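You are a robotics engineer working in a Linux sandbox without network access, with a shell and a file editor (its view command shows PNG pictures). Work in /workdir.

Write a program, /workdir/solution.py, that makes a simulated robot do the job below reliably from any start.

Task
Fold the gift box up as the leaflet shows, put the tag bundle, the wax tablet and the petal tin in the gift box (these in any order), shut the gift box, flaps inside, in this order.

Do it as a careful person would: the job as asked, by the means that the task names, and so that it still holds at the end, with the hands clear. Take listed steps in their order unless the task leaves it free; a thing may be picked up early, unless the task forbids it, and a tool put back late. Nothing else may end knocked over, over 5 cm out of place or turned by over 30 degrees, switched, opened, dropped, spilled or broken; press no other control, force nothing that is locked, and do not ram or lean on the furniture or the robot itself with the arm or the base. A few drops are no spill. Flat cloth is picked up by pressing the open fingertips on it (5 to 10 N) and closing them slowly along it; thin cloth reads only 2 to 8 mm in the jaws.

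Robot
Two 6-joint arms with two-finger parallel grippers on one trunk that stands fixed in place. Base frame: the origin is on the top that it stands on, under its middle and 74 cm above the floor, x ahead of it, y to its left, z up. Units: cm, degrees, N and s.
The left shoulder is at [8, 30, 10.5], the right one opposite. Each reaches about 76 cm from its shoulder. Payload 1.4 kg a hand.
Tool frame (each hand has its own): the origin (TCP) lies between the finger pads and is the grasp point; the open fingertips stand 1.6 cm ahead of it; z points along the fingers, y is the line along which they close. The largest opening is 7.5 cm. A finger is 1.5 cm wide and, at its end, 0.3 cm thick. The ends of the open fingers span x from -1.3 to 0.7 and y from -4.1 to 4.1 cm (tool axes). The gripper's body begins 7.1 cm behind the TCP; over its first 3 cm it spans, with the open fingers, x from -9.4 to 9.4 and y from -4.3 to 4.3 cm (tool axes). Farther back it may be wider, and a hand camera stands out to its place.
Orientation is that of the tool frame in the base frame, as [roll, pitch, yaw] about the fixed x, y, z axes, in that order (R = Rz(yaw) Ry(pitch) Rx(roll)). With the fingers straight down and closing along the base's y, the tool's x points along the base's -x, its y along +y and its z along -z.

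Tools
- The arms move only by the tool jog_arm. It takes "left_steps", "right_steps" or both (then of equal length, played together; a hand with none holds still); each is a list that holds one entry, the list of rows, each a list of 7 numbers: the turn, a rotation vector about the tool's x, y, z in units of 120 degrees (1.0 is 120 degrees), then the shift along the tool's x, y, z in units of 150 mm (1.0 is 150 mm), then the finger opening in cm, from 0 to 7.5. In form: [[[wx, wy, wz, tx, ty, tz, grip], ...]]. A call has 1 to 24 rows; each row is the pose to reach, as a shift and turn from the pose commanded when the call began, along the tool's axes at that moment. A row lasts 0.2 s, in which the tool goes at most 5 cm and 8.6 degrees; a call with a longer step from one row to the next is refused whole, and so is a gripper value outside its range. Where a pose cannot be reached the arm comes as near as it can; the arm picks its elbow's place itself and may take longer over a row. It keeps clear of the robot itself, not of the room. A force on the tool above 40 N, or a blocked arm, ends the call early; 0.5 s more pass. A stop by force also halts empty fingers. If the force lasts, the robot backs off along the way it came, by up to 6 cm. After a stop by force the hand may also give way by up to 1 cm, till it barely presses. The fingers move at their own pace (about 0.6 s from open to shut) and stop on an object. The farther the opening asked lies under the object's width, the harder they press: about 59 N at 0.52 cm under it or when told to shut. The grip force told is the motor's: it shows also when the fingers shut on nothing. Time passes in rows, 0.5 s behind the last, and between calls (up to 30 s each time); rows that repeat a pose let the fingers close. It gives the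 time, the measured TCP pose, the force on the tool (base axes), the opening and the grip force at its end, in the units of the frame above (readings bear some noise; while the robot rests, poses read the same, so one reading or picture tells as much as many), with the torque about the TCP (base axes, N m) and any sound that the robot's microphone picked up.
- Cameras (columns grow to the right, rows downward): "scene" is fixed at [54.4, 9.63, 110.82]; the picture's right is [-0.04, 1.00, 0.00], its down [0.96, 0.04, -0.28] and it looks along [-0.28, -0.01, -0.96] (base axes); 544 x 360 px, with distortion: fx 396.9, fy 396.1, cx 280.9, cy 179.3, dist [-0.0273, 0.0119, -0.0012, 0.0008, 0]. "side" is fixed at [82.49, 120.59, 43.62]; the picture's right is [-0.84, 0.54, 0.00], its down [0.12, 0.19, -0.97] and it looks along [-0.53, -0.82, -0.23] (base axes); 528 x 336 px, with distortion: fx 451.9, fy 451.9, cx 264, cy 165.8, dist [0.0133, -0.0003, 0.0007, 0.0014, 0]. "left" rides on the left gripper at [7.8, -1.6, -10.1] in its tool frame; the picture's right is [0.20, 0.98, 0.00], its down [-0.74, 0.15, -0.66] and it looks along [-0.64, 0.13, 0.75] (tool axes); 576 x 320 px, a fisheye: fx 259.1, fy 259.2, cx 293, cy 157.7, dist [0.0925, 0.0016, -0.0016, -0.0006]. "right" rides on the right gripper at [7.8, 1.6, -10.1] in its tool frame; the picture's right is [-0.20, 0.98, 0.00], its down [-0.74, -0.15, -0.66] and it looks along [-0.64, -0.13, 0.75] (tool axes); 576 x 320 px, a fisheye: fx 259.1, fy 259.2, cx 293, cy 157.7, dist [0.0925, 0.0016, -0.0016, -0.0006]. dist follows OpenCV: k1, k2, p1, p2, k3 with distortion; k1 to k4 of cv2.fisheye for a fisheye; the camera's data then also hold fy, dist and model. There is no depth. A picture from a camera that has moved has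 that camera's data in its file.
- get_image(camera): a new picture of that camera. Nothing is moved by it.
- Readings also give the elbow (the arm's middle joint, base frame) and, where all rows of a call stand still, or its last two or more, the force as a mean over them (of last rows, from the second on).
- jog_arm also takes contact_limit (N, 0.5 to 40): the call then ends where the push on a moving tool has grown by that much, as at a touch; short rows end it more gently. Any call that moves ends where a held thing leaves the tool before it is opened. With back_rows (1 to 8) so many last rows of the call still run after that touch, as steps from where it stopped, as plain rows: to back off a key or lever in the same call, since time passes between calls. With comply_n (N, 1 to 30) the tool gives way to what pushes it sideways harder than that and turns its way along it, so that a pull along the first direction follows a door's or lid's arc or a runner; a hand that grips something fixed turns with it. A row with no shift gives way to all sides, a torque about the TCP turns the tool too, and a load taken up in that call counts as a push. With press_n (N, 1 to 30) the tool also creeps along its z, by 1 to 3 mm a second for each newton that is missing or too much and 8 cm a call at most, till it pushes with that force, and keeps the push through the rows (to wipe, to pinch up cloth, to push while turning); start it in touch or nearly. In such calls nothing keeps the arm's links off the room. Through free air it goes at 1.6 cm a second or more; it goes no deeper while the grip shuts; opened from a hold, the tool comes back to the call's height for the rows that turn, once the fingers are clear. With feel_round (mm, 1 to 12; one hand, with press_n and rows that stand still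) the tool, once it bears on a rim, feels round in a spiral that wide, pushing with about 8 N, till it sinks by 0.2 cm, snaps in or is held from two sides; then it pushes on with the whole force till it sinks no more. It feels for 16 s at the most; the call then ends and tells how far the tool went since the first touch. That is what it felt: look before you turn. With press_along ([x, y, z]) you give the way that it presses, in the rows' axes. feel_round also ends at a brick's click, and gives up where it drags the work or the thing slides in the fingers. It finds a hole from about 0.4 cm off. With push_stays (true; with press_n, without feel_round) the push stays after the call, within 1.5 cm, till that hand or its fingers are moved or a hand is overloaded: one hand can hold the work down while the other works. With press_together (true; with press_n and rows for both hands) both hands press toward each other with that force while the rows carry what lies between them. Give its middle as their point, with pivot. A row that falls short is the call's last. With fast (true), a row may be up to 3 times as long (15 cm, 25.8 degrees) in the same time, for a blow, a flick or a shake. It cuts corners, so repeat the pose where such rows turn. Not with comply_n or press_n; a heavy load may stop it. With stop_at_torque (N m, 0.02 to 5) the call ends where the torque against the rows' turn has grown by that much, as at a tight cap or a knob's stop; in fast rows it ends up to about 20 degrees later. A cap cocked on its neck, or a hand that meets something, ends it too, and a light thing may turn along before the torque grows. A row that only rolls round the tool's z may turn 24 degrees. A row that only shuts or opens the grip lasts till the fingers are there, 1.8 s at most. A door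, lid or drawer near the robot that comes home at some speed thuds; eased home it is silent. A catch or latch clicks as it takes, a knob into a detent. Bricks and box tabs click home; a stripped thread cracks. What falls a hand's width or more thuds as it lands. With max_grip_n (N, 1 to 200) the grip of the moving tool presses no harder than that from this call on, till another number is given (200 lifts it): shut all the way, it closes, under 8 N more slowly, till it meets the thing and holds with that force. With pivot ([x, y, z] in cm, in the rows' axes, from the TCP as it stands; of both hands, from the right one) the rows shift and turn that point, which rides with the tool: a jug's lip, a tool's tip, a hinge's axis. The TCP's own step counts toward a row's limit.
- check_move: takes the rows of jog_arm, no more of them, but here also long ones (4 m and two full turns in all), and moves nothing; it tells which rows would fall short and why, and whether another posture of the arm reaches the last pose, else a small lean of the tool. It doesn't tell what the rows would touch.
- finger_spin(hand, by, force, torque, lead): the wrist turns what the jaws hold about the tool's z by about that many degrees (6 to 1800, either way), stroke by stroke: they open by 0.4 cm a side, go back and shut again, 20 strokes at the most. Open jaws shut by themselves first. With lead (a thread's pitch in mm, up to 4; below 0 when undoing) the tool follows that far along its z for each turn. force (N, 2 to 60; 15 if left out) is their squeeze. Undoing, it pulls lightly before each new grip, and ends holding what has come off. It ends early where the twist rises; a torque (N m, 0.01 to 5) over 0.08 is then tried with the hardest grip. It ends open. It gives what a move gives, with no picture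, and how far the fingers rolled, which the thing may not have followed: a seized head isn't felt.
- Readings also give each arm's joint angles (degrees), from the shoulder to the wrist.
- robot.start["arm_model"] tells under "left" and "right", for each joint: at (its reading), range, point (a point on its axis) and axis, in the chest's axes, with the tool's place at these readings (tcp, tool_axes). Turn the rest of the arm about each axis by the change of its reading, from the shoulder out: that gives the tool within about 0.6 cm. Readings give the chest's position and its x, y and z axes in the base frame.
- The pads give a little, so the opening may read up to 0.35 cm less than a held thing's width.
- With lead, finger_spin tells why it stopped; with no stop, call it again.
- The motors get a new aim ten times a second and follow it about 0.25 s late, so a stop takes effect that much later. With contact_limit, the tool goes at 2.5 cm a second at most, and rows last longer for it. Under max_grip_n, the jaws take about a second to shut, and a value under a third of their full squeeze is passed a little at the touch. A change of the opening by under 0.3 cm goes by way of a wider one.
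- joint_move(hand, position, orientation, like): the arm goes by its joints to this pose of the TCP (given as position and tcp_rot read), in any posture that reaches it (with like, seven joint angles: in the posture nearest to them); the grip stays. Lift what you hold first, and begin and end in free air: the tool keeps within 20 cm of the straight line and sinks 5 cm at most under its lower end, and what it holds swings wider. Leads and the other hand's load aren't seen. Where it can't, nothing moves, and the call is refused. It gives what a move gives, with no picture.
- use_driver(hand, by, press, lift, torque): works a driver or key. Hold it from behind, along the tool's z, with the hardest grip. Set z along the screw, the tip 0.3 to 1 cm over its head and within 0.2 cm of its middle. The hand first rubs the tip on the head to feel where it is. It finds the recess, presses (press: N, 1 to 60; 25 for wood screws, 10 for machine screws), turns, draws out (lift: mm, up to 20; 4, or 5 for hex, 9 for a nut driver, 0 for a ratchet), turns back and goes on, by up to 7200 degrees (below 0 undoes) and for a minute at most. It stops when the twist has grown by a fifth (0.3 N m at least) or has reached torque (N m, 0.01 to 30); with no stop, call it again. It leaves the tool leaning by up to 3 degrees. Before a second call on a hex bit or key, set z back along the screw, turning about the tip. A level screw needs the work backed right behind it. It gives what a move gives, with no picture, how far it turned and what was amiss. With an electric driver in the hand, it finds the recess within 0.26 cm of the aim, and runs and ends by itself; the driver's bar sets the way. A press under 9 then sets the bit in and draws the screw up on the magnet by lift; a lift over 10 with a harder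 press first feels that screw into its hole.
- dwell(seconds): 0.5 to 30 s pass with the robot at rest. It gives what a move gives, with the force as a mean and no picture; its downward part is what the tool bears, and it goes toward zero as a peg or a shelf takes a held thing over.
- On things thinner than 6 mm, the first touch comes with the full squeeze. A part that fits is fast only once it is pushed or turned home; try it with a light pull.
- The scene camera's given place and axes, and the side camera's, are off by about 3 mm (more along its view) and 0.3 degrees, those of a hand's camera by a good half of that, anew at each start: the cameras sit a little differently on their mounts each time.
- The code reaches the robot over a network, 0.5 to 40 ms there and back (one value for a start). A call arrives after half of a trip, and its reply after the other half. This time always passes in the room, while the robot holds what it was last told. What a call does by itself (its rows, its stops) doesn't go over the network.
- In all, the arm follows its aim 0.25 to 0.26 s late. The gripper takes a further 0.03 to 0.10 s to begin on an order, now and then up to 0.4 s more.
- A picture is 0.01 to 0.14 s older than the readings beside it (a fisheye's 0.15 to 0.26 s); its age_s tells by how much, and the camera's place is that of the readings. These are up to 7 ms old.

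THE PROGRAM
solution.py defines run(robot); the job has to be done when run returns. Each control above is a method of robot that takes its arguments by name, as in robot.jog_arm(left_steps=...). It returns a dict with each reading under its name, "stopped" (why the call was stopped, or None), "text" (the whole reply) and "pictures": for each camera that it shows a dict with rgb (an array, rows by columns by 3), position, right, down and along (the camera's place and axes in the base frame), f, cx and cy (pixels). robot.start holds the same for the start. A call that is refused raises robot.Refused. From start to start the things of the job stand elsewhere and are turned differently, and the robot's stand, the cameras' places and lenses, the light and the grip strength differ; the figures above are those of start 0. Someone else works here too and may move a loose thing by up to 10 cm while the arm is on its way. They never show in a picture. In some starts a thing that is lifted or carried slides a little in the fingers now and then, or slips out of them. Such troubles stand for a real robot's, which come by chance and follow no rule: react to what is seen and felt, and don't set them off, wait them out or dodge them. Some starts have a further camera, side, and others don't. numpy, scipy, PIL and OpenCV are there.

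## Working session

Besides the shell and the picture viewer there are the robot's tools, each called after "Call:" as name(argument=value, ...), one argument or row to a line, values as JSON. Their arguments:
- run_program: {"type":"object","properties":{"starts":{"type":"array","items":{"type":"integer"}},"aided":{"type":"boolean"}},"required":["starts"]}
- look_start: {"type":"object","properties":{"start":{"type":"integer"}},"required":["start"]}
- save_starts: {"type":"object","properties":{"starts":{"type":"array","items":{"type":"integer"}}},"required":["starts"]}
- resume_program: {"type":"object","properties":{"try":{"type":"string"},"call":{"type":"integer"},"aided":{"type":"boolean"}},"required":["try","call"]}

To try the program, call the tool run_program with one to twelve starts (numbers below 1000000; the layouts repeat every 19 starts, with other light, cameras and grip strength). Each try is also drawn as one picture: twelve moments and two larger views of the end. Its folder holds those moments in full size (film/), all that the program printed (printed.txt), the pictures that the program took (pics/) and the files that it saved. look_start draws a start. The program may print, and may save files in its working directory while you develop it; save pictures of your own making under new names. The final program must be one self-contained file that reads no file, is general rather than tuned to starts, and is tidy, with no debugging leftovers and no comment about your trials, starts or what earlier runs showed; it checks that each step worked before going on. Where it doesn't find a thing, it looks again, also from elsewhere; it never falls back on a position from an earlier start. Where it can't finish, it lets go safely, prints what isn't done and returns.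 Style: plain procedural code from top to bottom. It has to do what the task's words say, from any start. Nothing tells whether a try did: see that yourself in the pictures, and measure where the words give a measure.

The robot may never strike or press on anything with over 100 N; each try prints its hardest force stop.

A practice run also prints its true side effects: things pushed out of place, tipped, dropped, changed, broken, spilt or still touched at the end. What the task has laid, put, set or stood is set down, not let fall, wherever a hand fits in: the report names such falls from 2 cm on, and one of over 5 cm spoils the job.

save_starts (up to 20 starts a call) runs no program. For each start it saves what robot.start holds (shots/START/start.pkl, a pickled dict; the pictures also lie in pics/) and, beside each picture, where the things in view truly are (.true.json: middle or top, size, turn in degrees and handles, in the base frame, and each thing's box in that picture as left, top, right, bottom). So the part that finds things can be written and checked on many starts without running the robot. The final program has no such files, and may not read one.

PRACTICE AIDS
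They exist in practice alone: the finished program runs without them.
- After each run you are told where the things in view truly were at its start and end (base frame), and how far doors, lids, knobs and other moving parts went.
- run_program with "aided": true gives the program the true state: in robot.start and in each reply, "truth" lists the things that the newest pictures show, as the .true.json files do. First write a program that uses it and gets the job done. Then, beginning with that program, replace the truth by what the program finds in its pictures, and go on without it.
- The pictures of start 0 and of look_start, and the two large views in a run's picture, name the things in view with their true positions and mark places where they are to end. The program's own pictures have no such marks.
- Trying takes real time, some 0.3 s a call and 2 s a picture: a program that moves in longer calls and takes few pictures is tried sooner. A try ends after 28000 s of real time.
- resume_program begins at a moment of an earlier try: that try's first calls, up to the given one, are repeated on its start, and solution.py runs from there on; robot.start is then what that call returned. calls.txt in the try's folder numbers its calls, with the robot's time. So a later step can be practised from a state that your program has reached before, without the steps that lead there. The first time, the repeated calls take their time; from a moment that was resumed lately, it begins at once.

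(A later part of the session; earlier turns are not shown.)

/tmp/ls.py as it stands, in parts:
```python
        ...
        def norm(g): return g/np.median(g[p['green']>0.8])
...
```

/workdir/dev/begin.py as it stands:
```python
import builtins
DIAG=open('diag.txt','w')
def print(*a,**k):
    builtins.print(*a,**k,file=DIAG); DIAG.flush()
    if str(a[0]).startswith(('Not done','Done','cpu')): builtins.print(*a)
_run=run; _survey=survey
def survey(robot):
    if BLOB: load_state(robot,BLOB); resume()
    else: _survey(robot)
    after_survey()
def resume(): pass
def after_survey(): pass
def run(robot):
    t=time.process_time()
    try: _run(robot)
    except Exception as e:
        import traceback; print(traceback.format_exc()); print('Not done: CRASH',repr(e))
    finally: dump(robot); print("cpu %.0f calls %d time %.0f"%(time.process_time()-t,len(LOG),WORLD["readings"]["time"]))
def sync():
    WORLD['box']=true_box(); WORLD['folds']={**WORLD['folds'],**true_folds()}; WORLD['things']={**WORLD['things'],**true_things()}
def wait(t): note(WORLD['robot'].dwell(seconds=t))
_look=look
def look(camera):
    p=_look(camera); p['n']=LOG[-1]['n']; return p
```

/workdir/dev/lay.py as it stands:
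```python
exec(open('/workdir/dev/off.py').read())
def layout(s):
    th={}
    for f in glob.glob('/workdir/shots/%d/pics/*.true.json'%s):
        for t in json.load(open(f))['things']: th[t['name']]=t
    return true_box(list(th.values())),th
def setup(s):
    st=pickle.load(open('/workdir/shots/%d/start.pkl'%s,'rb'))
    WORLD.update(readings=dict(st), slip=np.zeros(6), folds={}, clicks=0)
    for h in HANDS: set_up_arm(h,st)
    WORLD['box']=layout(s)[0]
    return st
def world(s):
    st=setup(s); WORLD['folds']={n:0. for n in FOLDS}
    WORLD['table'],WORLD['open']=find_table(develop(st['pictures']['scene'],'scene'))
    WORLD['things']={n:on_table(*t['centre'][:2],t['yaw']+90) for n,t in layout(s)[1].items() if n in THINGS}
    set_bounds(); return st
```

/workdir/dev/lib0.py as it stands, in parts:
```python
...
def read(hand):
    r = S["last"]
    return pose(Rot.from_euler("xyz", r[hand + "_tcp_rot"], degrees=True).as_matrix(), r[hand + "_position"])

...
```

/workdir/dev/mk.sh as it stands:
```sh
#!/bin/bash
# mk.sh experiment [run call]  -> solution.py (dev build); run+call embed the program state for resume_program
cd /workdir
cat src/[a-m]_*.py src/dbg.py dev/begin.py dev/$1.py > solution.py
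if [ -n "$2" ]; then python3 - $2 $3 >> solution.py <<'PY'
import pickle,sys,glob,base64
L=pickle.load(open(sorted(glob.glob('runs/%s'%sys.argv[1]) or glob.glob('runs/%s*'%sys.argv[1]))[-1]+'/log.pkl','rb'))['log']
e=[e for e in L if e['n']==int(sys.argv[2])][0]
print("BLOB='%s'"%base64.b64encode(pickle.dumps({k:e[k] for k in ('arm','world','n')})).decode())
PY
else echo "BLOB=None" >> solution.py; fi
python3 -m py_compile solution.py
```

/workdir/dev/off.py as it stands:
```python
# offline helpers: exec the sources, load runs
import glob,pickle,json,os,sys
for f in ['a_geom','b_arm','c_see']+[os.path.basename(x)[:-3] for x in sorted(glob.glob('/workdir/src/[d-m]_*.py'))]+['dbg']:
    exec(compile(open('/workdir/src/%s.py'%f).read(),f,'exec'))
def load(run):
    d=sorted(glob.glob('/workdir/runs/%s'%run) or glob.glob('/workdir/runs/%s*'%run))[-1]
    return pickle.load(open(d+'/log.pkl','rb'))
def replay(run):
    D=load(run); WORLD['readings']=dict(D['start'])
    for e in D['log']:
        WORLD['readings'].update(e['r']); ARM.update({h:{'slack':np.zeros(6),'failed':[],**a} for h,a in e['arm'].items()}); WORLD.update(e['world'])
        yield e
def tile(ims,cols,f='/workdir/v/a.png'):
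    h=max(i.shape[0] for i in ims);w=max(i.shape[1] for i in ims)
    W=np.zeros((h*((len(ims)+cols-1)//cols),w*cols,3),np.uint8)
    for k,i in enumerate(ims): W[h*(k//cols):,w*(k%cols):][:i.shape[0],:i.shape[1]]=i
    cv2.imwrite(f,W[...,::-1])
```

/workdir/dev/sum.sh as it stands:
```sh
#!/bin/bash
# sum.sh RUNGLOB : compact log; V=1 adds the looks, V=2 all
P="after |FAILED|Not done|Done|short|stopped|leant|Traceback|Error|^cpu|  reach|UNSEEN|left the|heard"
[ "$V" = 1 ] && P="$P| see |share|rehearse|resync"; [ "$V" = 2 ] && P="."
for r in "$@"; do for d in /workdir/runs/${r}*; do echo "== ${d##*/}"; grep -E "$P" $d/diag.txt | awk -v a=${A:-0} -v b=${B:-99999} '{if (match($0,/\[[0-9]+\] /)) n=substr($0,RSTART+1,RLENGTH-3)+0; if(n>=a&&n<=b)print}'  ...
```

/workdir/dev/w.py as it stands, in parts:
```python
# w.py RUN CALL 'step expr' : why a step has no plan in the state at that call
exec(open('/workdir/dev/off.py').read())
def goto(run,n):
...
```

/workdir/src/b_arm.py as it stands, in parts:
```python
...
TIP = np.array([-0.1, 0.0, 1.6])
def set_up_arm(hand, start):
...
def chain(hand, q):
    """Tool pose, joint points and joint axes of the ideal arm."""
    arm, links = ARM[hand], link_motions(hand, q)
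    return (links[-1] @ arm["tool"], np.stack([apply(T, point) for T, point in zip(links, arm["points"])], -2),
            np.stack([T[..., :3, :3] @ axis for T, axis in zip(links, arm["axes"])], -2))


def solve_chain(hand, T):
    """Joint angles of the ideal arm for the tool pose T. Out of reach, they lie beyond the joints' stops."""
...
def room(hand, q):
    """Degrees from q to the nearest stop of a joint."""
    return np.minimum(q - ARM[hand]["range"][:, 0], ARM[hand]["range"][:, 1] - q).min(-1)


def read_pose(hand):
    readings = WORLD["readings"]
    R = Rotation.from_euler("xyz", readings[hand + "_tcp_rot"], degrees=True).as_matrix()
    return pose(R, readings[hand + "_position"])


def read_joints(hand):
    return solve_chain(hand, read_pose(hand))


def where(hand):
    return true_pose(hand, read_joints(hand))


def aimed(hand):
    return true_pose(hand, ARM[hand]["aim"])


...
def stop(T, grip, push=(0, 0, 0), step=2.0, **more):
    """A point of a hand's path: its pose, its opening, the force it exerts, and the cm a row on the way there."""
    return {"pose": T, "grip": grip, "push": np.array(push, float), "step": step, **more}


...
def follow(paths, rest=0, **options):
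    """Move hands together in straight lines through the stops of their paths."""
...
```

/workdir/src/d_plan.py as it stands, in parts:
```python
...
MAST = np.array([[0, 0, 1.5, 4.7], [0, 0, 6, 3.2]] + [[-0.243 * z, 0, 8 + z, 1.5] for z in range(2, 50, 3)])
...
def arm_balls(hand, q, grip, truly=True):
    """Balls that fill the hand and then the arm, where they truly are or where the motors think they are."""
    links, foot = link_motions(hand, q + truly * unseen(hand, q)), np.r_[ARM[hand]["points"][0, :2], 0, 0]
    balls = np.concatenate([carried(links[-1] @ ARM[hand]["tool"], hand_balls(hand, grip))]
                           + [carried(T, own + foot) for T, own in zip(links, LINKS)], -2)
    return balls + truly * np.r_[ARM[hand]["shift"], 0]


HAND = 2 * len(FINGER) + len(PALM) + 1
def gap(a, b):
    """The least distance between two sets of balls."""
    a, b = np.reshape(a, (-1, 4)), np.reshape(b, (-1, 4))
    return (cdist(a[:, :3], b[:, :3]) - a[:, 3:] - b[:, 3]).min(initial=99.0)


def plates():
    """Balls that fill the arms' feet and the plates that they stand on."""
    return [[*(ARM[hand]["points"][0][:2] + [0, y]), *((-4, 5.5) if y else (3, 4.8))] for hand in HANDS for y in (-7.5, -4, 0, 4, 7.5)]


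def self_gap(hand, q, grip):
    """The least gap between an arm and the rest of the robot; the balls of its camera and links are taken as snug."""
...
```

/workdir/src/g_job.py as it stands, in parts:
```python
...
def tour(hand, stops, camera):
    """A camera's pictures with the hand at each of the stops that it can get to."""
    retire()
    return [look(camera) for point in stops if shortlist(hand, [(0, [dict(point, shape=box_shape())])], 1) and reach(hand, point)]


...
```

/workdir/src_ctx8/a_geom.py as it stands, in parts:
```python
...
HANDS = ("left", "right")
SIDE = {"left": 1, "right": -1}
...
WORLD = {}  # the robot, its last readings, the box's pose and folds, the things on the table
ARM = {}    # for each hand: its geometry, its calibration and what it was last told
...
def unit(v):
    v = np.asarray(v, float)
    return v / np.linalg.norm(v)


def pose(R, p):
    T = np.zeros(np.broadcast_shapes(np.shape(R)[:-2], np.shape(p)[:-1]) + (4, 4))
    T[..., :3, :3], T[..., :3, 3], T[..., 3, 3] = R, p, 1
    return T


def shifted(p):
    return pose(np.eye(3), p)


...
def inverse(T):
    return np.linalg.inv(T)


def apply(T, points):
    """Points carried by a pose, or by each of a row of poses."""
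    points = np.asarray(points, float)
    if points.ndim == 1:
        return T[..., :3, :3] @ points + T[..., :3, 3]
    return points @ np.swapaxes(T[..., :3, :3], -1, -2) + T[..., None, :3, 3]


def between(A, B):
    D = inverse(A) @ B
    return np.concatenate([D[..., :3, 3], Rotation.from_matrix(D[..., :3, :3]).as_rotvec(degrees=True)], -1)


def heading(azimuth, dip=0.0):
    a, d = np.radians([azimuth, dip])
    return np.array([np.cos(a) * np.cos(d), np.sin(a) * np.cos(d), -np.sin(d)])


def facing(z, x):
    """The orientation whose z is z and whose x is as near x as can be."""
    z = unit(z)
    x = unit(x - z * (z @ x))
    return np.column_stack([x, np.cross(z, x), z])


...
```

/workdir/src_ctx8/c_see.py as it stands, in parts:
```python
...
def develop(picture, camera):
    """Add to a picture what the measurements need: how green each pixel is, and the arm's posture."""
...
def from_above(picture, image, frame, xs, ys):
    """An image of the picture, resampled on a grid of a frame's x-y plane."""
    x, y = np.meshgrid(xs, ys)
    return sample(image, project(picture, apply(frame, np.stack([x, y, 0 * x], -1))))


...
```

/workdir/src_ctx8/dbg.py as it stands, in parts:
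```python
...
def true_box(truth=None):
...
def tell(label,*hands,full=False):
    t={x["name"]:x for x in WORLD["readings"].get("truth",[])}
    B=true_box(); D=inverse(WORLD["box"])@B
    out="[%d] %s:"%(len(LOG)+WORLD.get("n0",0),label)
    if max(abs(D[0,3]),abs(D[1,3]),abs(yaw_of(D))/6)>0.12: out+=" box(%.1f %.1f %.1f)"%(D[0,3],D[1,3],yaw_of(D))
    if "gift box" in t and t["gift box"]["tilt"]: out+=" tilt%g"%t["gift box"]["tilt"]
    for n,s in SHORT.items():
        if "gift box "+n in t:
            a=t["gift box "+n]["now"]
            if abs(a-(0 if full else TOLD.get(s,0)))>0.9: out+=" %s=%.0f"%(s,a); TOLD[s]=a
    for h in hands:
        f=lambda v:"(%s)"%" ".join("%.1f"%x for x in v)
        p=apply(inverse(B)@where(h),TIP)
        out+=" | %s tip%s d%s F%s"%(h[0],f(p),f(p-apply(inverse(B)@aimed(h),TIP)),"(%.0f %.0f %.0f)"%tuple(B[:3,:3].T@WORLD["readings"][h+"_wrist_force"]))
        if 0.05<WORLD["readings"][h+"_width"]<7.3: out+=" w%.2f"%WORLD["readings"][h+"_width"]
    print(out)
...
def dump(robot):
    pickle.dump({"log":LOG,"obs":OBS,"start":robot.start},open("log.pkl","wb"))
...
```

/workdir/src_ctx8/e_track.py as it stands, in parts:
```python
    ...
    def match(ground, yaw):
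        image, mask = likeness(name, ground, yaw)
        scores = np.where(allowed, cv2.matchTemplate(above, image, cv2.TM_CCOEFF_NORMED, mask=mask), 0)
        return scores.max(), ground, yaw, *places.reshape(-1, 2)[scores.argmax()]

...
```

```bash
cd /workdir; V=2 W=180 A=347 B=410 dev/sum.sh 050_start0; V=2 W=180 A=247 B=275 dev/sum.sh 050_start25;  V=1 W=180 A=400 dev/sum.sh 050_start24 | tail -14; V=2 W=180 dev/sum.sh 050_start30 | tail -42
```

```text
== 050_start0
[347] see BW,LID .98 BW=41 LID=-0 sll(-.4 .1 -.6) ERR box(.00 .15 -.2)
[347] raise back wall: box(-.0 -.1 .2)
PLAN turn a wing in 2.22 | l az-27 dip48 cam-127 joints .5 palm .4 fingers 1.3 | r az82 dip62 cam-98 | gap 5.0
[352] see .98 sll(-.1 .0 -.1) slr(-.1 -.0 .2) ERR box(-.03 .13 -.1)
[354] 2: box(.0 -.2 -.2) BW=28 W+=-1 | l tip(-16.9 10.7 7.5) d(-2.3 -.0 -1.1) F(-9 1 6) w4.01
[355] 3: box(.4 -.3 -.6) BW=29 W+=1 | l tip(-18.0 11.6 6.7) d(-2.9 .9 -1.9) F(-10 5 2)
 FAILED
[366] see W+ .97 W+=1 sll(-.0 -.1 .1) slr(-.1 .0 .1) ERR box(.02 .22 -.0)
[366] turn a wing in: box(-.0 -.2 .0)
PLAN turn a wing in 2.91 | l az-24 dip41 cam-126 joints .3 palm .4 fingers 1.3 | r az42 dip75 cam-138 | gap 6.3
 resync left [-.03 .85 -.08 .73 .23 10.53]
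 [369] left hand short: row 2 (row 2: joint 6 at its end (1 is at shoulder); short by .6 cm and 6.0 degrees)
[372] see .92 sll(-.0 -.2 .2) slr(-.0 -.1 .3) ERR box(.02 .25 -.1)
[374] 2: box(-.0 -.3 -.1) LID=-2 | l tip(-15.0 10.7 7.8) d(.4 -.1 .1) F(-2 -0 3) w4.01
[375] 3: box(-.0 -.3 -.1) BW=31 | l tip(-15.3 10.6 7.6) d(.1 -.2 -.1) F(-2 1 -3)
 FAILED
 resync left [ .93 1.94 1.16 2.56 .74 -4.94]
[387] see W+ .96 W+=4 sll(-.1 -.1 .1) slr(-.1 -.1 .3) ERR box(.07 .29 .2)
[387] turn a wing in: box(-.1 -.3 -.2)
PLAN turn a wing in 3.64 | l az-29 dip41 cam-129 joints .1 palm .5 fingers 1.4 | r az81 dip75 cam-99 | gap 6.9
 resync left [-.2 .44 -.19 .38 -.13 2.85]
[393] see .97 sll(.2 -.2 .5) slr(-.0 -.0 .3) ERR box(.01 .19 .1)
[395] 2: box(.1 -.2 -.6) BW=19 W+=-3 | l tip(-17.9 10.6 5.8) d(-1.9 -.0 -1.3) F(-8 1 5) w4.02
[396] 3: box(.4 -.5 -1.0) BW=27 W+=-1 | l tip(-16.7 11.0 6.5) d(-.3 .3 -.6) F(0 -2 0)
 FAILED
 resync left [ 1.05 .92 .59 .45 2.61 -3.2 ]
[408] see W+ .96 W+=3 moved(.5 -.2 -.6) sll(-.0 -.3 .5) slr(-.1 .1 .3) ERR box(.05 .28 .3)
[408] turn a wing in: box(-.0 -.3 -.3)
PLAN turn a wing in 3.27 | l az-28 dip39 cam-129 joints .3 palm .5 fingers 1.4 | r az85 dip62 cam-95 | gap 5.6
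 resync left [-.61 .38 .66 1.83 -.4 1.6 ]
== 050_start25
[247] see FW,WT .98 FW=50 WT=5 sll(-.0 -.2 .3) slr(-.2 -.3 -.7) ERR box(.02 .01 .1)
[247] raise front wall: FW=52 WT=1 IW=1
PLAN crease front wall's top 2.26 | r az90 dip45 cam-90 joints 1.3 palm .7 fingers .7 | l az-9 dip62 cam171 | gap 2.9
[252] see .96 slr(.0 -.0 .1) sll(-.1 -.1 .1) ERR box(.13 -.16 -.2)
[254] 3: box(-.1 .2 .2) FW=84 WT=3 IW=3 | r tip(5.8 -4.9 6.4) d(-.9 .3 -.1) F(4 0 2) w2.09
[255] 4: box(-.1 .1 .1) FW=90 WT=1 IW=-2 | r tip(6.0 -5.0 6.3) d(-.7 .2 -.2) F(-5 -1 1) w0.19
[256] 5: box(-.2 .1 -.1) FE+=105 FE-=104 FW=92 WT=9 IW=6 | r tip(5.3 -5.0 6.2) d(-.7 .2 -.2) F(8 2 6) w0.19
[257] 6: box(-.2 .1 -.1) FE+=115 FE-=112 FW=93 WT=19 IW=12 | r tip(4.8 -5.0 5.9) d(-.6 .2 -.2) F(7 5 5) w0.19
[258] 7: box(-.2 .1 -.1) FE+=114 WT=36 | r tip(4.4 -4.9 5.6) d(-.4 .3 -.2) F(1 -3 9) w0.19
[259] 8: box(-.2 .1 -.1) FW=86 WT=47 | r tip(4.9 -4.9 5.6) d(-.3 .2 -.1) F(-1 -0 10) w0.19
[260] 9: box(-.2 .1 -.1) FW=76 WT=61 | r tip(5.8 -5.1 5.5) d(.0 .0 -.0) F(-2 5 8) w0.19
[261] 10: box(-.1 .1 .1) FW=68 WT=74 | r tip(6.3 -5.0 5.2) d(.1 .1 .0) F(1 2 8) w0.19
[263] 13: box(-.1 .0 -.4) FW=58 WT=45 IW=2 | r tip(8.2 -5.0 5.8) d(-.1 -.0 -.0) F(-5 -2 -0) w0.19
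 [264] stopped in row 2 (left hand): force on tool passed its limit at 40 N (the readings are from stop); commanded pose is now measured one
[264] 14: box(-.0 .1 -.4) FW=53 | r tip(7.9 -5.1 5.8) d(.0 .0 .0) F(-0 -1 -0) w2.01
 FAILED
[275] see WT,IW .92 WT=55 IW=-10 slr(.1 .0 .3) sll(-.1 .0 .0) ERR box(.10 -.12 -.3) IW -10/1 WT 55/44
[275] crease front wall's top: FW=53 WT=44 IW=1
PLAN lock inner wall 2.24 | r az90 dip66 cam-90 palm .2 fingers 1.3 | l az-14 dip50 cam84 | gap 2.9
 resync left [ .54 -.98 .34 1.6 1.08 .82]
 rehearse [20. 7.] 0 [] [2.1]
 rehearse [20. 7.] -40 [] [2.3]
 rehearse [25. -7.] 0 [] [1.7]
 rehearse [25. 0.] 0 [] [1.7]
 rehearse [25. 7.] 0 [] [1.7]
 rehearse [20. 7.] 0 [] [2.1]
 rehearse [20. 7.] 40 [] [1.5]
 rehearse [20. 0.] 0 [] [1.9]
 rehearse [20. -7.] 0 [] [2.]
 rehearse [25. 7.] 0 [] [1.7]
 rehearse [25. 0.] 0 [] [1.7]
 rehearse [25. -7.] 0 [] [1.7]
Not done: could not shut lid.
cpu 315 calls 519 time 1426
 rehearse [21. -8.] -90 [0.1] [1.6]
 rehearse [19. -9.] -105 [0.3] [0.8]
PLAN move .84 | r az90 dip90 cam-90 walls 1.1 | l az84 dip70 cam-95 joints 1.4 | gap 29.0
[363] see .98 slr(-.3 -.0 .1) ERR box(-.22 .03 .2)
[364] 2: box(.2 -.0 -.2) | r tip(5.8 .1 2.1) d(.1 .1 -.2) F(-1 -1 2) w2.16
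[365] 3: box(.2 -.0 -.4) IW=101 | r tip(5.6 -.0 2.1) d(-.0 -.1 -.2) F(0 1 -1) w0.91
[366] 9: box(2.3 -1.3 -21.2) | r tip(5.7 .0 2.1) d(.0 -.1 -.2) F(-1 0 4) w0.90
[367] 10: box(2.3 -1.3 -21.2) IW=100 | r tip(5.9 .1 2.2) d(.1 .0 -.1) F(-0 0 -4) w2.77
[368] 11: box(2.3 -1.3 -21.2) | r tip(5.6 .3 8.2) d(-.1 .2 -.1) F(-0 -1 -3) w2.77
[371] see box .98 slr(-.2 -.2 -.0) ERR box(-.16 .03 .3)
[371] move: box(.2 -.0 -.3) LID=-1 W+=85 W-=85
PLAN turn flap in 2.40 | l az64 dip38 cam-64 joints 1.2 palm 1.4 fingers 1.1 | r az-124 dip75 cam-24 | gap 3.3
[376] see .98 sll(-.0 -.0 -.1) slr(-.1 -.1 .2) ERR box(-.14 .00 -.1)
[378] 2: box(.1 -.0 .1) | l tip(-19.0 .2 11.1) d(.0 .2 -.2) F(1 -1 3) w4.02
[379] 3: box(.1 -.0 .1) LID=2 FLAP=16 | l tip(-18.6 .2 11.5) d(.4 .2 .2) F(2 6 2) w0.22
[380] 10: box(.1 -.0 .0) BW=20 LID=-0 FLAP=126 | l tip(-20.1 .3 6.2) d(.3 .3 -.0) F(-5 1 1) w0.22
[382] 14: box(.1 -.0 .0) BW=36 FLAP=72 | l tip(-18.9 .3 10.5) d(-.0 .3 -.0) F(5 1 2) w0.22
[383] 15: box(.1 -.0 .0) | l tip(-18.7 .2 10.6) d(.1 .1 .0) F(4 3 1) w2.00
[384] 16: box(.1 -.0 .0) | l tip(-17.8 -2.9 13.5) d(.0 .2 -.1) F(-6 0 -3) w2.00
[390] see FLAP .97 FLAP=71 sll(-.0 -.0 -.1) slr(-.0 -.1 -.3) ERR box(-.05 -.01 .6)
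[390] turn flap in: FLAP=72 W+=85 W-=85
PLAN put wax tablet in 1.57 | r az-169 dip90 cam11 fingers .5 load 1.3 | l az105 dip70 cam-74 joints 1.4 | gap 19.2
[393] see wax .97 slr(-.1 -.1 .1) ERR box(-.10 .06 .4) wax(-.1 .1 -1)
[394] 2: | r tip(11.3 8.9 .3) d(.0 .2 -.1) F(-0 -2 1) w6.28
[395] 3: | r tip(11.3 8.6 .3) d(-.0 -.1 -.1) F(-4 4 0) w3.74
[396] 12: | r tip(-.2 -5.4 5.5) d(-.1 .0 -.2) F(5 1 -2) w3.74
[397] 14: | r tip(-.2 -5.6 .7) d(-.1 -.1 -.0) F(-1 0 8) w3.74
[398] 15: | r tip(-.1 -5.5 .5) d(.1 -.1 -.2) F(-1 -1 3) w4.37
[399] 16: | r tip(-.2 -5.3 7.6) d(-.0 .1 -.1) F(0 0 -3) w4.37
[402] see wax .97 slr(.2 .0 -.2) ERR box(-.15 .04 .0) wax(-.1 .0 -1)
[402] put wax tablet in: box(.1 -.0 -.0) FLAP=72 W+=85 W-=85
PLAN put tag bundle in inf
PLAN slide tag bundle into open inf
 rehearse [20. -7.] 85 [] [0.6 .4]
PLAN put tag bundle in inf
PLAN slide tag bundle into open inf
PLAN put tag bundle in inf
PLAN slide tag bundle into open inf
 rehearse [20. -7.] 85 [] [0.6 .4]
PLAN put tag bundle in inf
Not done: could not put tag bundle in.
cpu 312 calls 402 time 1196
```

```bash
cd /workdir; V=2 W=170 A=38 B=70 dev/sum.sh 050_start30 | head -24; grep -n "PLAN shut" runs/050_start24/diag.txt | head -3;  V=2 W=170 dev/sum.sh 050_start24 | awk '/PLAN shut/{f=1} f' | grep -v rehearse | grep -E "see|PLAN|FAIL|stopped|short|shut|: .*LID=(8|9)" | cut -c1-170 | head -24; for r in runs/04[5-8]_* runs/050_*; do python3 - $r <<'E'
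import pickle,sys,numpy as np
try:
    L=pickle.load(open(sys.argv[1]+'/log.pkl','rb'))['log']; T=L[5]['world']['table']; print(sys.argv[1][9:],'%.1f'%(T[:2,0]@T[:2,3]),end='; ')
except Exception as e: pass
E
done
```

```text
== 050_start30
[39] see wax .98 slr(-.1 .1 -.0) ERR box(-.02 .03 .2) wax(.1 .1 1)
[40] 2: | r tip(7.1 -25.5 .1) d(-.1 -.1 -.2) F(-0 1 3) w6.27
[41] 3: | r tip(7.0 -25.6 .3) d(-.1 -.2 -.1) F(-2 -3 0) w3.73
[42] 12: | r tip(7.8 -31.5 2.9) d(-.1 -.1 -.1) F(3 4 0) w3.73
[43] 14: | r tip(7.8 -31.4 .2) d(-.2 -.0 -.2) F(0 1 5) w3.73
[44] 15: | r tip(8.0 -31.4 .3) d(.0 -.1 -.1) F(2 1 -2) w4.30
[45] 16: | r tip(7.9 -31.4 7.4) d(-.0 -.0 .0) F(1 -1 -2) w4.30
[48] see wax .98 slr(-.1 -.0 -.1) ERR box(-.02 .03 .2) wax(.2 .2 -1)
[48] move wax tablet aside:
PLAN move .37 | l az-74 dip80 cam-144 | r az116 dip65 cam-112 | gap 6.5
[53] see .97 sll(-.1 .0 .1) slr(-.1 -.1 .1) ERR box(-.01 .02 .3)
[54] 3: | l tip(-1.2 7.8 .3) d(-.1 .2 -.0) F(0 0 17) | r tip(-1.1 -7.7 .4) d(-.1 -.2 .1) F(1 -1 16)
[55] 7: box(7.4 -9.0 .6) | l tip(-.8 7.7 .3) d(-1.8 2.0 -.0) F(-7 9 15) | r tip(4.4 -8.8 .3) d(1.4 .4 -.0) F(-4 1 10)
[56] 8: box(7.4 -9.1 .6) | l tip(-.8 7.6 .3) d(-1.8 1.9 .0) F(-7 10 17) | r tip(4.0 -8.8 .3) d(1.1 .4 .0) F(3 5 10)
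[57] 11: box(7.5 -9.6 -.6) | l tip(1.0 6.3 5.3) d(.2 .1 .0) F(-1 -0 -2) | r tip(2.8 -8.3 5.4) d(-.3 .3 .1) F(-0 -1 -3)
[62] see box .99 moved(-2.1 .6 -7.9) sll(-.2 .1 -.6) slr(-.2 -.1 -.3) ERR box(.02 .03 .1)
[62] move:
PLAN raise a side .22 | l az-90 dip45 cam180 | r az61 dip75 cam-119 | gap 6.7
[67] see .98 sll(-.0 .0 -.1) slr(-.0 -.0 .2) ERR box(-.02 -.00 .1)
[69] 4: S+=12 | l tip(3.9 12.7 -.6) d(-.4 .3 -.8) F(-0 -0 -6)
[70] 5: S+=37 | l tip(4.0 12.0 1.4) d(-.4 .1 -.4) F(-2 1 -7)
304:PLAN shut the lid inf
315:PLAN shut the lid 1.06 | l az0 dip38 cam-90 | r az180 dip68 cam-90 | gap 1.6
341:PLAN shut the lid 14.04 | l az0 dip73 cam-90 | r az180 dip68 cam-90 | gap 0.5
PLAN shut lid inf
PLAN move .41 | r az90 dip90 cam-90 | l az62 dip71 cam-114 joints 1.5 | gap 24.8
[476] see .96 slr(.0 .0 .1) ERR box(.02 -.05 -.1)
[484] see box .88 slr(.1 -.1 -.1) ERR box(.03 -.04 .4)
PLAN shut lid 1.06 | l az0 dip38 cam-90 | r az180 dip68 cam-90 | gap 1.6
[489] see .89 sll(-.1 -.2 -.2) slr(-.1 .2 .2) ERR box(.07 -.08 .3)
[506] 7: box(-.1 .1 .0) BW=89 LID=94 FLAP=86 W+=88 | l tip(-4.1 .0 2.6) d(-.6 .1 -1.6) F(-3 -2 9) w6.68 | r tip(4.8 -.4 4.8) d(-.1 -.3 .1) F(-1 2 -2)
[511] see LID,FLAP .96 LID=87 FLAP=88 slr(-.1 .1 .2) sll(-.0 .2 .1) ERR box(.07 -.12 -.2) LID 87/94 BE+ 84/90 BE- 82/90
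[519] see BW,LID .91 BW=87 LID=87 sll(-.0 .2 -.0) slr(-.1 .2 .2) ERR box(-.06 -.18 -.3) LID 87/94 BE+ 84/89
[519] shut lid: box(.1 .2 .3) BW=87 LID=94 FLAP=85 W+=88 W-=88
PLAN shut lid 14.04 | l az0 dip73 cam-90 | r az180 dip68 cam-90 | gap .5
PLAN shut lid 14.04 | l az0 dip73 cam-90 | r az180 dip68 cam-90 | gap .5
PLAN shut lid 14.04 | l az0 dip73 cam-90 | r az180 dip68 cam-90 | gap .5
PLAN shut lid 14.04 | l az0 dip73 cam-90 | r az180 dip68 cam-90 | gap .5
Not done: could not shut lid.
start0 36.1; start0 36.1; start1 30.6; start2 31.1; start3 30.9; start4 30.9; start5 31.2; start6 31.3; start7 31.5; start8 32.0; start9 30.3; start0 36.1; start2 31.1; start5 31.2; start7 31.5; start0 36.1; start2 31.1; start5 31.2; start7 31.5; start0 36.1; start20 31.4; start21 31.5; start22 31.7; start23 30.9; start24 31.1; start25 30.4; start30 30.9; start31 31.0; start32 31.0; start34 30.8; start37 31.0; 
```

```bash
cd /workdir; export OMP_NUM_THREADS=1; cat > dev/drags.py <<'E'
exec(open('/workdir/dev/off.py').read())
rows=[]
for d in sorted(sum([glob.glob('/workdir/runs/%s'%g) for g in sys.argv[1:]],[])):
    try: L=open(d+'/diag.txt').read().split('\n')
    except: continue
    pairs=[]; a=None
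    for l in L:
        m=re.match(r'\[(\d+)\] +(\d+):.*\| l tip.*\| r tip',l)
        if m and m[2]=='3' and ' w' not in l: a=int(m[1]); b=None
        elif m and a and float(re.search(r'tip\(\S+ \S+ (\S+)\)',l)[1])<1: b=int(m[1])
        elif a and l.startswith('[') :
            if b: pairs.append((a,b))
            a=None
    if not pairs: continue
    S={}
    for e in replay(os.path.basename(d)):
        if e['n'] in sum(pairs,()): S[e['n']]=(true_box(),{h:(where(h),aimed(h),np.array(WORLD['readings'][h+'_wrist_force'])) for h in HANDS})
    for a,b in pairs:
        for h in HANDS:
            p0,p1=(apply(S[n][1][h][0],TIP) for n in (a,b)); c0,c1=(apply(inverse(S[n][0]),p) for n,p in ((a,p0),(b,p1)))
            mv=(p1-p0)*[1,1,0]; R=S[b][1][h][0][:3,:3]; F=S[b][1][h][2]
            if np.linalg.norm(mv)>3: rows.append((np.linalg.norm((c1-c0)[:2])/np.linalg.norm(mv),os.path.basename(d).replace('_start','_'),h[0],np.linalg.norm(mv),np.degrees(-R[2,:2]),R.T@unit(mv),np.hypot(*F[:2])/F[2],F[2]))
for r in sorted(rows,key=lambda r:r[0]): print('%3.0f%% %s %s %4.1f down(%3.0f %3.0f) mv(%4.1f %4.1f %4.1f) mu%.1f N%.0f'%(100*r[0],r[1],r[2],r[3],*r[4],*r[5],r[6],r[7]))
E
python3 dev/drags.py '046*' '050*'; python3 - <<'E'
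exec(open('/workdir/dev/off.py').read())
last=None
for e in replay('050_start30'):
    t=[x for x in e['r'].get('truth',[]) if x['name']=='tag bundle']
    if t and (last is None or np.abs(np.subtract(t[0]['centre'],last)).max()>0.5): last=t[0]['centre']; print(e['n'],last,t[0]['yaw'])
E
head -8 runs/050_start30/diag.txt | cut -c1-150
```

```text
  4% 050_25 r  3.3 down( -8 -22) mv( 0.0  0.9  0.4) mu0.8 N11
  4% 050_0 r 15.7 down( -0 -23) mv(-0.9 -0.4 -0.2) mu0.6 N11
  4% 050_30 l 12.0 down( -4   4) mv(-0.1 -1.0  0.1) mu0.7 N17
  4% 050_32 r 15.8 down( -7  -4) mv(-0.6  0.8 -0.0) mu0.3 N14
  4% 050_20 r 13.2 down(  1  -9) mv(-0.7  0.7  0.1) mu0.8 N10
  4% 050_37 r 16.3 down(  6   3) mv(-0.5  0.8  0.0) mu0.1 N19
  4% 050_25 l  3.2 down(  1  -9) mv( 0.9  0.3  0.0) mu0.4 N3
  5% 050_34 l 10.9 down(  5   5) mv(-0.3 -0.9  0.1) mu0.4 N10
  6% 050_23 r 16.8 down(  7   4) mv(-0.4  0.9 -0.0) mu0.0 N13
  6% 050_22 r  8.4 down( 17 -17) mv(-0.9 -0.2  0.2) mu0.1 N5
  6% 050_24 l 13.7 down( -4   5) mv(-0.5 -0.8  0.0) mu0.2 N11
  6% 050_21 l 16.5 down(  2 -11) mv(-0.8 -0.5 -0.1) mu0.8 N10
  7% 050_25 r 11.7 down( -5  -5) mv(-0.6  0.8  0.0) mu0.6 N14
  7% 050_37 l 16.6 down(  4  24) mv(-0.7  0.7 -0.2) mu1.0 N8
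  7% 050_0 l 16.4 down( 23  -0) mv(-0.9  0.3  0.4) mu0.1 N12
  8% 050_31 r  9.3 down(  9 -17) mv(-1.0  0.0  0.2) mu0.8 N14
  9% 050_23 l 17.4 down(  4  23) mv(-0.6  0.7 -0.3) mu0.4 N5
 11% 050_20 l 20.3 down( 23   1) mv( 0.4  0.9 -0.2) mu0.5 N10
 11% 050_31 l  9.4 down(  1   8) mv(-0.8  0.5 -0.1) mu0.4 N8
 16% 050_34 r 12.6 down( 23   1) mv( 0.5 -0.9 -0.2) mu0.6 N6
 16% 050_24 r 14.7 down( 24  -2) mv( 0.8 -0.5 -0.4) mu0.5 N11
 16% 050_32 l 17.6 down( 22  -1) mv( 0.4  0.9 -0.2) mu0.3 N7
 17% 050_25 l 13.1 down( 23   1) mv( 0.3  1.0 -0.1) mu0.5 N9
 17% 050_22 l 14.5 down( 24   0) mv( 0.8  0.4 -0.4) mu0.6 N9
 18% 050_21 r 18.5 down( -8 -22) mv(-1.0 -0.1 -0.2) mu0.3 N10
 32% 050_30 r 16.2 down( 19 -15) mv( 0.3 -0.9 -0.4) mu0.6 N10
1 [14.6, -21.1, 0.8] -28.0
364 [6.4, -21.3, 0.8] -33.0
cal 15 [0.81 0.98 1.   1.   0.99 1.   1.   0.98 0.86 0.99 0.95 0.99 0.98 0.98 0.98] [ 0.05  0.13 -0.06 -0.36  0.97  1.1  -0.06  0.2  -0.25] [ 0.12  0.
[36] see tag,wax,pet 0.97 ERR box(-0.02 0.03 0.1) tag(-0.2 0.0 0) wax(-0.2 0.0 -1) pet(-0.2 0.1 -10)
PLAN raise a side inf
   rehearse [28.91  0.  ] 0 [0.4 0.1] [0.1 0.1 0.2 0.6 0.2 0.5 0.  0.8 0.7]
   rehearse [28.91  1.5 ] 0 [0.3 0.1] [0.1 0.1 0.2 0.7 0.2 0.5 0.  0.8 0.7]
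   rehearse [28.91 -1.5 ] 0 [0.4 0.1] [0.1 0.1 0.2 0.6 0.2 0.6 0.1 0.8 0.7]
PLAN move the wax tablet aside 1.28 | r az94 dip90 cam-86 | l az8 dip70 cam-171 joints 1.4 | gap 27.8
[39] see wax 0.98 slr(-0.1 0.1 -0.0) ERR box(-0.02 0.03 0.2) wax(0.1 0.1 1)
```

```bash
cd /workdir; export OMP_NUM_THREADS=1; cat > dev/top.py <<'E'
# top.py RUN x0 x1 y0 y1 n... : scene pictures from above
exec(open('/workdir/dev/off.py').read())
ims=[]; x0,x1,y0,y1=map(float,sys.argv[2:6]); ns=list(map(int,sys.argv[6:])); s=(x1-x0)/420
for e in replay(sys.argv[1]):
    if e['n'] in ns:
        p=develop(e['r']['pictures']['scene'],'scene')
        im=np.uint8(np.clip(from_above(p,p['rgb'].astype(np.float32),np.eye(4),np.arange(x0,x1,s),np.arange(y0,y1,s))*1.15,0,255)).copy()
        for k in range(-60,61,5):
            a=int((k-x0)/s); b=int((k-y0)/s)
            cv2.line(im,(a,0),(a,8),(255,0,0),1); cv2.putText(im,str(k),(a,20),0,0.4,(255,0,0)); cv2.line(im,(0,b),(8,b),(255,0,0),1); cv2.putText(im,str(k),(10,b),0,0.4,(255,0,0))
        ims.append(im)
tile(ims,2)
E
python3 dev/top.py 050_start30 -5 30 -42 -5 363 402
```

```text
(no output)
```

View /workdir/v/a.png

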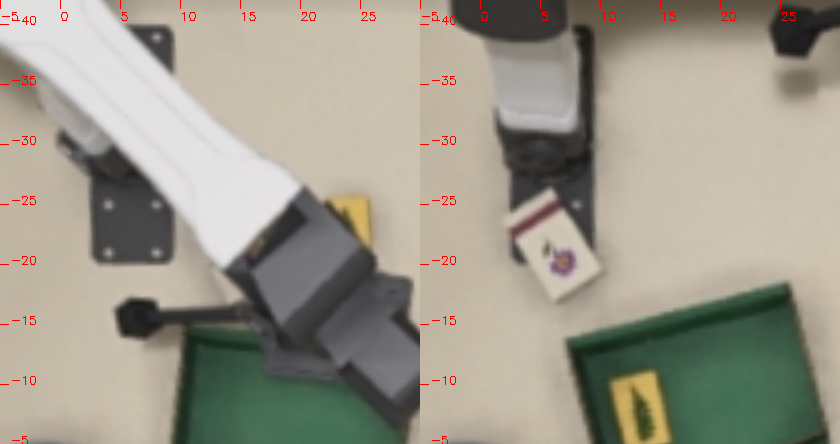

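```bash
cd /workdir; export OMP_NUM_THREADS=1; cat > dev/jumps.py <<'E'
import pickle,glob,sys,numpy as np
for d in sorted(sum([glob.glob('/workdir/runs/%s'%g) for g in sys.argv[1:]],[])):
    try: L=pickle.load(open(d+'/log.pkl','rb'))['log']
    except: continue
    last={}; R={}
    for e in L:
        R.update(e['r'])
        for t in e['r'].get('truth',[]) or []:
            if t['name'] in ('tag bundle','wax tablet','petal tin'):
                c=np.array(t['centre']); near=min(np.linalg.norm(c-R[h+'_position']) for h in ('left','right'))
                if t['name'] in last and np.linalg.norm(c-last[t['name']])>1 and near>5:
                    b=[x for x in e['r']['truth'] if x['name']=='gift box']
                    if not (c[2]>0.85 and t['name']=='tag bundle') and t['foot_top_z'][0]<0.1: print(d[14:],e['n'],t['name'],last[t['name']],c,'hand %.0f'%near)
                last[t['name']]=c
E
python3 dev/jumps.py '04[5-8]*' '050*'; cat > /tmp/m.py <<'E'
exec(open('/workdir/dev/off.py').read())
for run,ns in (('050_start31',(61,62,64)),('050_start21',(8,9,16,17))):
  for e in replay(run):
    if e['n'] in ns:
        h='left'; q=solve_chain(h,ARM[h]['told']); qr=read_joints(h); g=WORLD['readings'][h+'_width']
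        for qq in (q,qr):
            b=arm_balls(h,qq,g,False); D=cdist(b[:HAND,:3],b[HAND:HAND+10,:3])-b[:HAND,3:]-b[HAND:HAND+10,3]; k=np.unravel_index(D.argmin(),D.shape)
            print(run[-2:],e['n'],qq.round(0),'g%.0f self %.1f'%(g,self_gap(h,qq,g)),k[0],k[1],'pl %.1f'%gap(b[:HAND],plates()),'mast %.1f'%gap(b,MAST),'oth %.1f'%gap(b,arm_balls('right',read_joints('right'),7,False)),chain(h,qq)[0][:3,3].round(0))
E
python3 /tmp/m.py
```

```text
050_start24 439 tag bundle [  0.9 -14.5   0.8] [  9.4 -12.7   0.8] hand 9
050_start30 364 tag bundle [ 14.6 -21.1   0.8] [  6.4 -21.3   0.8] hand 17
31 61 [-22. -18. 157.  23.  46.  24.] g0 self 4.6 31 0 pl 6.7 mast 22.5 oth 13.8 [26. 24.  2.]
31 61 [-31. -18. 155.  34.  45.  11.] g0 self 2.6 32 0 pl 5.3 mast 21.8 oth 15.8 [24. 26.  3.]
31 62 [-21. -16. 159.  22.  47.  25.] g0 self 4.3 31 0 pl 5.9 mast 22.5 oth 13.6 [25. 23.  1.]
31 62 [-31. -18. 155.  34.  45.  11.] g0 self 2.6 32 0 pl 5.3 mast 21.8 oth 15.8 [24. 26.  3.]
31 64 [-41. -23. 141.  63.  45.  -3.] g0 self 2.1 32 1 pl 9.6 mast 19.3 oth 15.7 [22. 29.  9.]
31 64 [-31. -18. 155.  34.  45.  11.] g0 self 2.6 32 0 pl 5.2 mast 21.8 oth 15.9 [24. 26.  3.]
21 8 [ 32. -26. 133.  70.  61. -28.] g8 self 1.3 32 1 pl 8.7 mast 15.4 oth 37.4 [14. 18. 10.]
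21 8 [ 36. -25. 132.  69.  65. -31.] g8 self 2.4 32 1 pl 9.0 mast 15.8 oth 36.9 [15. 18.  9.]
21 9 [ 32. -24. 133.  70.  61. -28.] g8 self 1.3 32 1 pl 8.7 mast 15.3 oth 37.4 [14. 18.  9.]
21 9 [ 36. -25. 132.  69.  65. -31.] g8 self 2.3 32 1 pl 9.0 mast 15.7 oth 36.9 [15. 18.  9.]
21 16 [  1. -23. 149.  68.  47.  91.] g8 self 1.5 14 0 pl 3.8 mast 15.7 oth 40.1 [17. 15.  9.]
21 16 [ 14. -25. 144.  67.  61.  85.] g8 self 2.5 14 0 pl 5.3 mast 15.6 oth 38.2 [15. 15.  8.]
21 17 [  1. -23. 149.  68.  47.  91.] g8 self 1.5 14 0 pl 3.8 mast 15.7 oth 40.1 [17. 15.  9.]
21 17 [ 14. -25. 144.  67.  61.  85.] g8 self 2.5 14 0 pl 5.3 mast 15.6 oth 38.3 [15. 15.  8.]
```

```bash
cd /workdir; ls -t dev | head -20 | tr '\n' ' '; ls runs/049*; cat $(ls -t dev/*probe* dev/*self* 2>/dev/null) | head -70
```

```text
jumps.py top.py drags.py dry.py drysum.sh dryall.sh smap.py chk.py e19.py w.py cal.py sum.sh begin.py vw.py sub.py th.py lay.py sur.py all.py trk.py calls.txt
chk.pkl
diag.txt
film
film.png
pics
printed.txt
solution.py
```

```bash
cd /workdir; cat dev/e19.py dev/chk.py
```

```text
def run(robot):
    WORLD.update(robot=robot, readings=dict(robot.start), clicks=0)
    for h in HANDS: set_up_arm(h, robot.start)
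    h='right'; rng=np.random.default_rng(1); out=[]; t0=time.time(); home=read_joints(h); T0=read_pose(h)
    while len(out)<500 and time.time()-t0<500:
        kind=len(out)%3
        p=(ARM[h]['points'][0]*[1,1,0]+rng.uniform(8,22)*heading(rng.uniform(-60,130)) if kind else rng.uniform(5,16)*heading(rng.uniform(-100,100)))+[0,0,rng.uniform(1,9)]
        z=heading(rng.uniform(-180,180),rng.uniform(40,90)); T=pose(facing(z,heading(rng.uniform(-180,180))),p)
        q=solve_chain(h,T)
        if room(h,q)<3 or not -3<self_gap(h,q,5.)<-1.5: continue
        for _ in range(30):
            q2=solve_chain(h,shifted(unit(rng.normal(size=3)+[0,0,.3])*7)@T)
            if room(h,q2)>3 and self_gap(h,q2,5.)>3.2 and self_gap(h,np.linspace(home,q2,12),5.)>3.2: break
        else: continue
        qs=np.vstack([np.linspace(home,q2,8)[1:],np.linspace(q2,q,18)[1:]]); g=float(rng.choice([0,7.5]))
        m=between(T0,chain(h,qs)[0])
        try: r=robot.check_move(right_steps=[np.c_[m[:,3:]/120,m[:,:3]/15,np.full(24,g)].tolist()])['text']
        except robot.Refused as e: r='REF '+str(e)
        out.append((qs,g,r))
    pickle.dump(out,open('chk.pkl','wb')); print('Done',len(out),time.time()-t0)
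exec(open('/workdir/dev/lay.py').read())
import collections
setup(2); h='right'
D=pickle.load(open('/workdir/runs/049_start2/chk.pkl','rb'))
B=[]
for qs,g,t in D:
    m=re.search(r'\(row (\d+): the arm would meet',t)
    if m:
        k=int(m[1])-1
        if k>7: B.append((qs[k-1],qs[k],7.5,k))
def pairs(q,g):
    b=arm_balls(h,q,g,False); out=[]
    for name,A,O in (('mast',b,MAST),('plate',b[:HAND],np.array(plates())),('own',b[:HAND],b[HAND:HAND+10])):
        d=cdist(A[:,:3],O[:,:3])-A[:,3:]-O[:,3]; i,j=np.unravel_index(d.argmin(),d.shape); out.append((d.min(),name,int(i),int(j)))
    return min(out)
if __name__=='__main__':
    G=collections.defaultdict(list)
    for a,b,g,k in B:
        d,name,i,j=pairs((a+b)/2,g)
        who='F%d'%(i//2) if i<18 else 'P%d'%(i-18) if i<HAND-1 else 'cam' if i==HAND-1 else 'L%d'%(i-HAND)
        G[name,min(j,2) if name=='mast' else j%5 if name=='plate' else j,who].append(d)
    for k in sorted(G):
        if len(G[k])>2: print(k,len(G[k]),np.percentile(G[k],[0,25,50,75,100]).round(1))
    print(np.percentile(np.concatenate(list(G.values())),[0,5,25,50,75,95,100]))
```

```bash
cd /workdir; export OMP_NUM_THREADS=1; cat > dev/e20.py <<'E'
def own_gap(h,q,g):
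    b=arm_balls(h,q,g,False); return gap(b[:HAND],b[HAND:HAND+10])
def run(robot):
    WORLD.update(robot=robot, readings=dict(robot.start), clicks=0)
    for h in HANDS: set_up_arm(h, robot.start)
    rng=np.random.default_rng(int(robot.start['left_position'][0]*1000)); out=[]
    for g in (7.5,0.):
      follow({h:[stop(aimed(h),g)] for h in HANDS},rest=5)
      for h in HANDS:
        home=read_joints(h); T0=read_pose(h); n=0; t0=time.time()
        while n<130 and time.time()-t0<200:
            p=ARM[h]['points'][0]*[1,1,0]+rng.uniform(9,24)*heading(-SIDE[h]*rng.uniform(-30,110))+[0,0,rng.uniform(0,12)]
            z=heading(rng.uniform(-180,180),rng.uniform(30,90)); T=pose(facing(z,heading(rng.uniform(-180,180))),p)
            q=solve_chain(h,T)
            if room(h,q)<3 or not -1.5<self_gap(h,q,g)<-0.3 or (n%3 and own_gap(h,q,g)>-0.8): continue
            for _ in range(30):
                q2=solve_chain(h,shifted(unit(rng.normal(size=3)+[0,0,.3])*6)@T)
                if room(h,q2)>3 and self_gap(h,q2,g)>3.6 and self_gap(h,np.linspace(home,q2,12),g)>3.4: break
            else: continue
            qs=np.vstack([np.linspace(home,q2,8)[1:],np.linspace(q2,q,18)[1:]])
            m=between(T0,chain(h,qs)[0])
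            try: r=robot.check_move(**{h+'_steps':[np.c_[m[:,3:]/120,m[:,:3]/15,np.full(24,g)].tolist()]})['text']
            except robot.Refused as e: r='REF '+str(e)
            out.append((h,qs,g,r)); n+=1
    pickle.dump(out,open('chk.pkl','wb')); print('Done',len(out))
E
dev/mk.sh e20; cat dev/lay.py | head -30
```

```text
exec(open('/workdir/dev/off.py').read())
def layout(s):
    th={}
    for f in glob.glob('/workdir/shots/%d/pics/*.true.json'%s):
        for t in json.load(open(f))['things']: th[t['name']]=t
    return true_box(list(th.values())),th
def setup(s):
    st=pickle.load(open('/workdir/shots/%d/start.pkl'%s,'rb'))
    WORLD.update(readings=dict(st), slip=np.zeros(6), folds={}, clicks=0)
    for h in HANDS: set_up_arm(h,st)
    WORLD['box']=layout(s)[0]
    return st
def world(s):
    st=setup(s); WORLD['folds']={n:0. for n in FOLDS}
    WORLD['table'],WORLD['open']=find_table(develop(st['pictures']['scene'],'scene'))
    WORLD['things']={n:on_table(*t['centre'][:2],t['yaw']+90) for n,t in layout(s)[1].items() if n in THINGS}
    set_bounds(); return st
```

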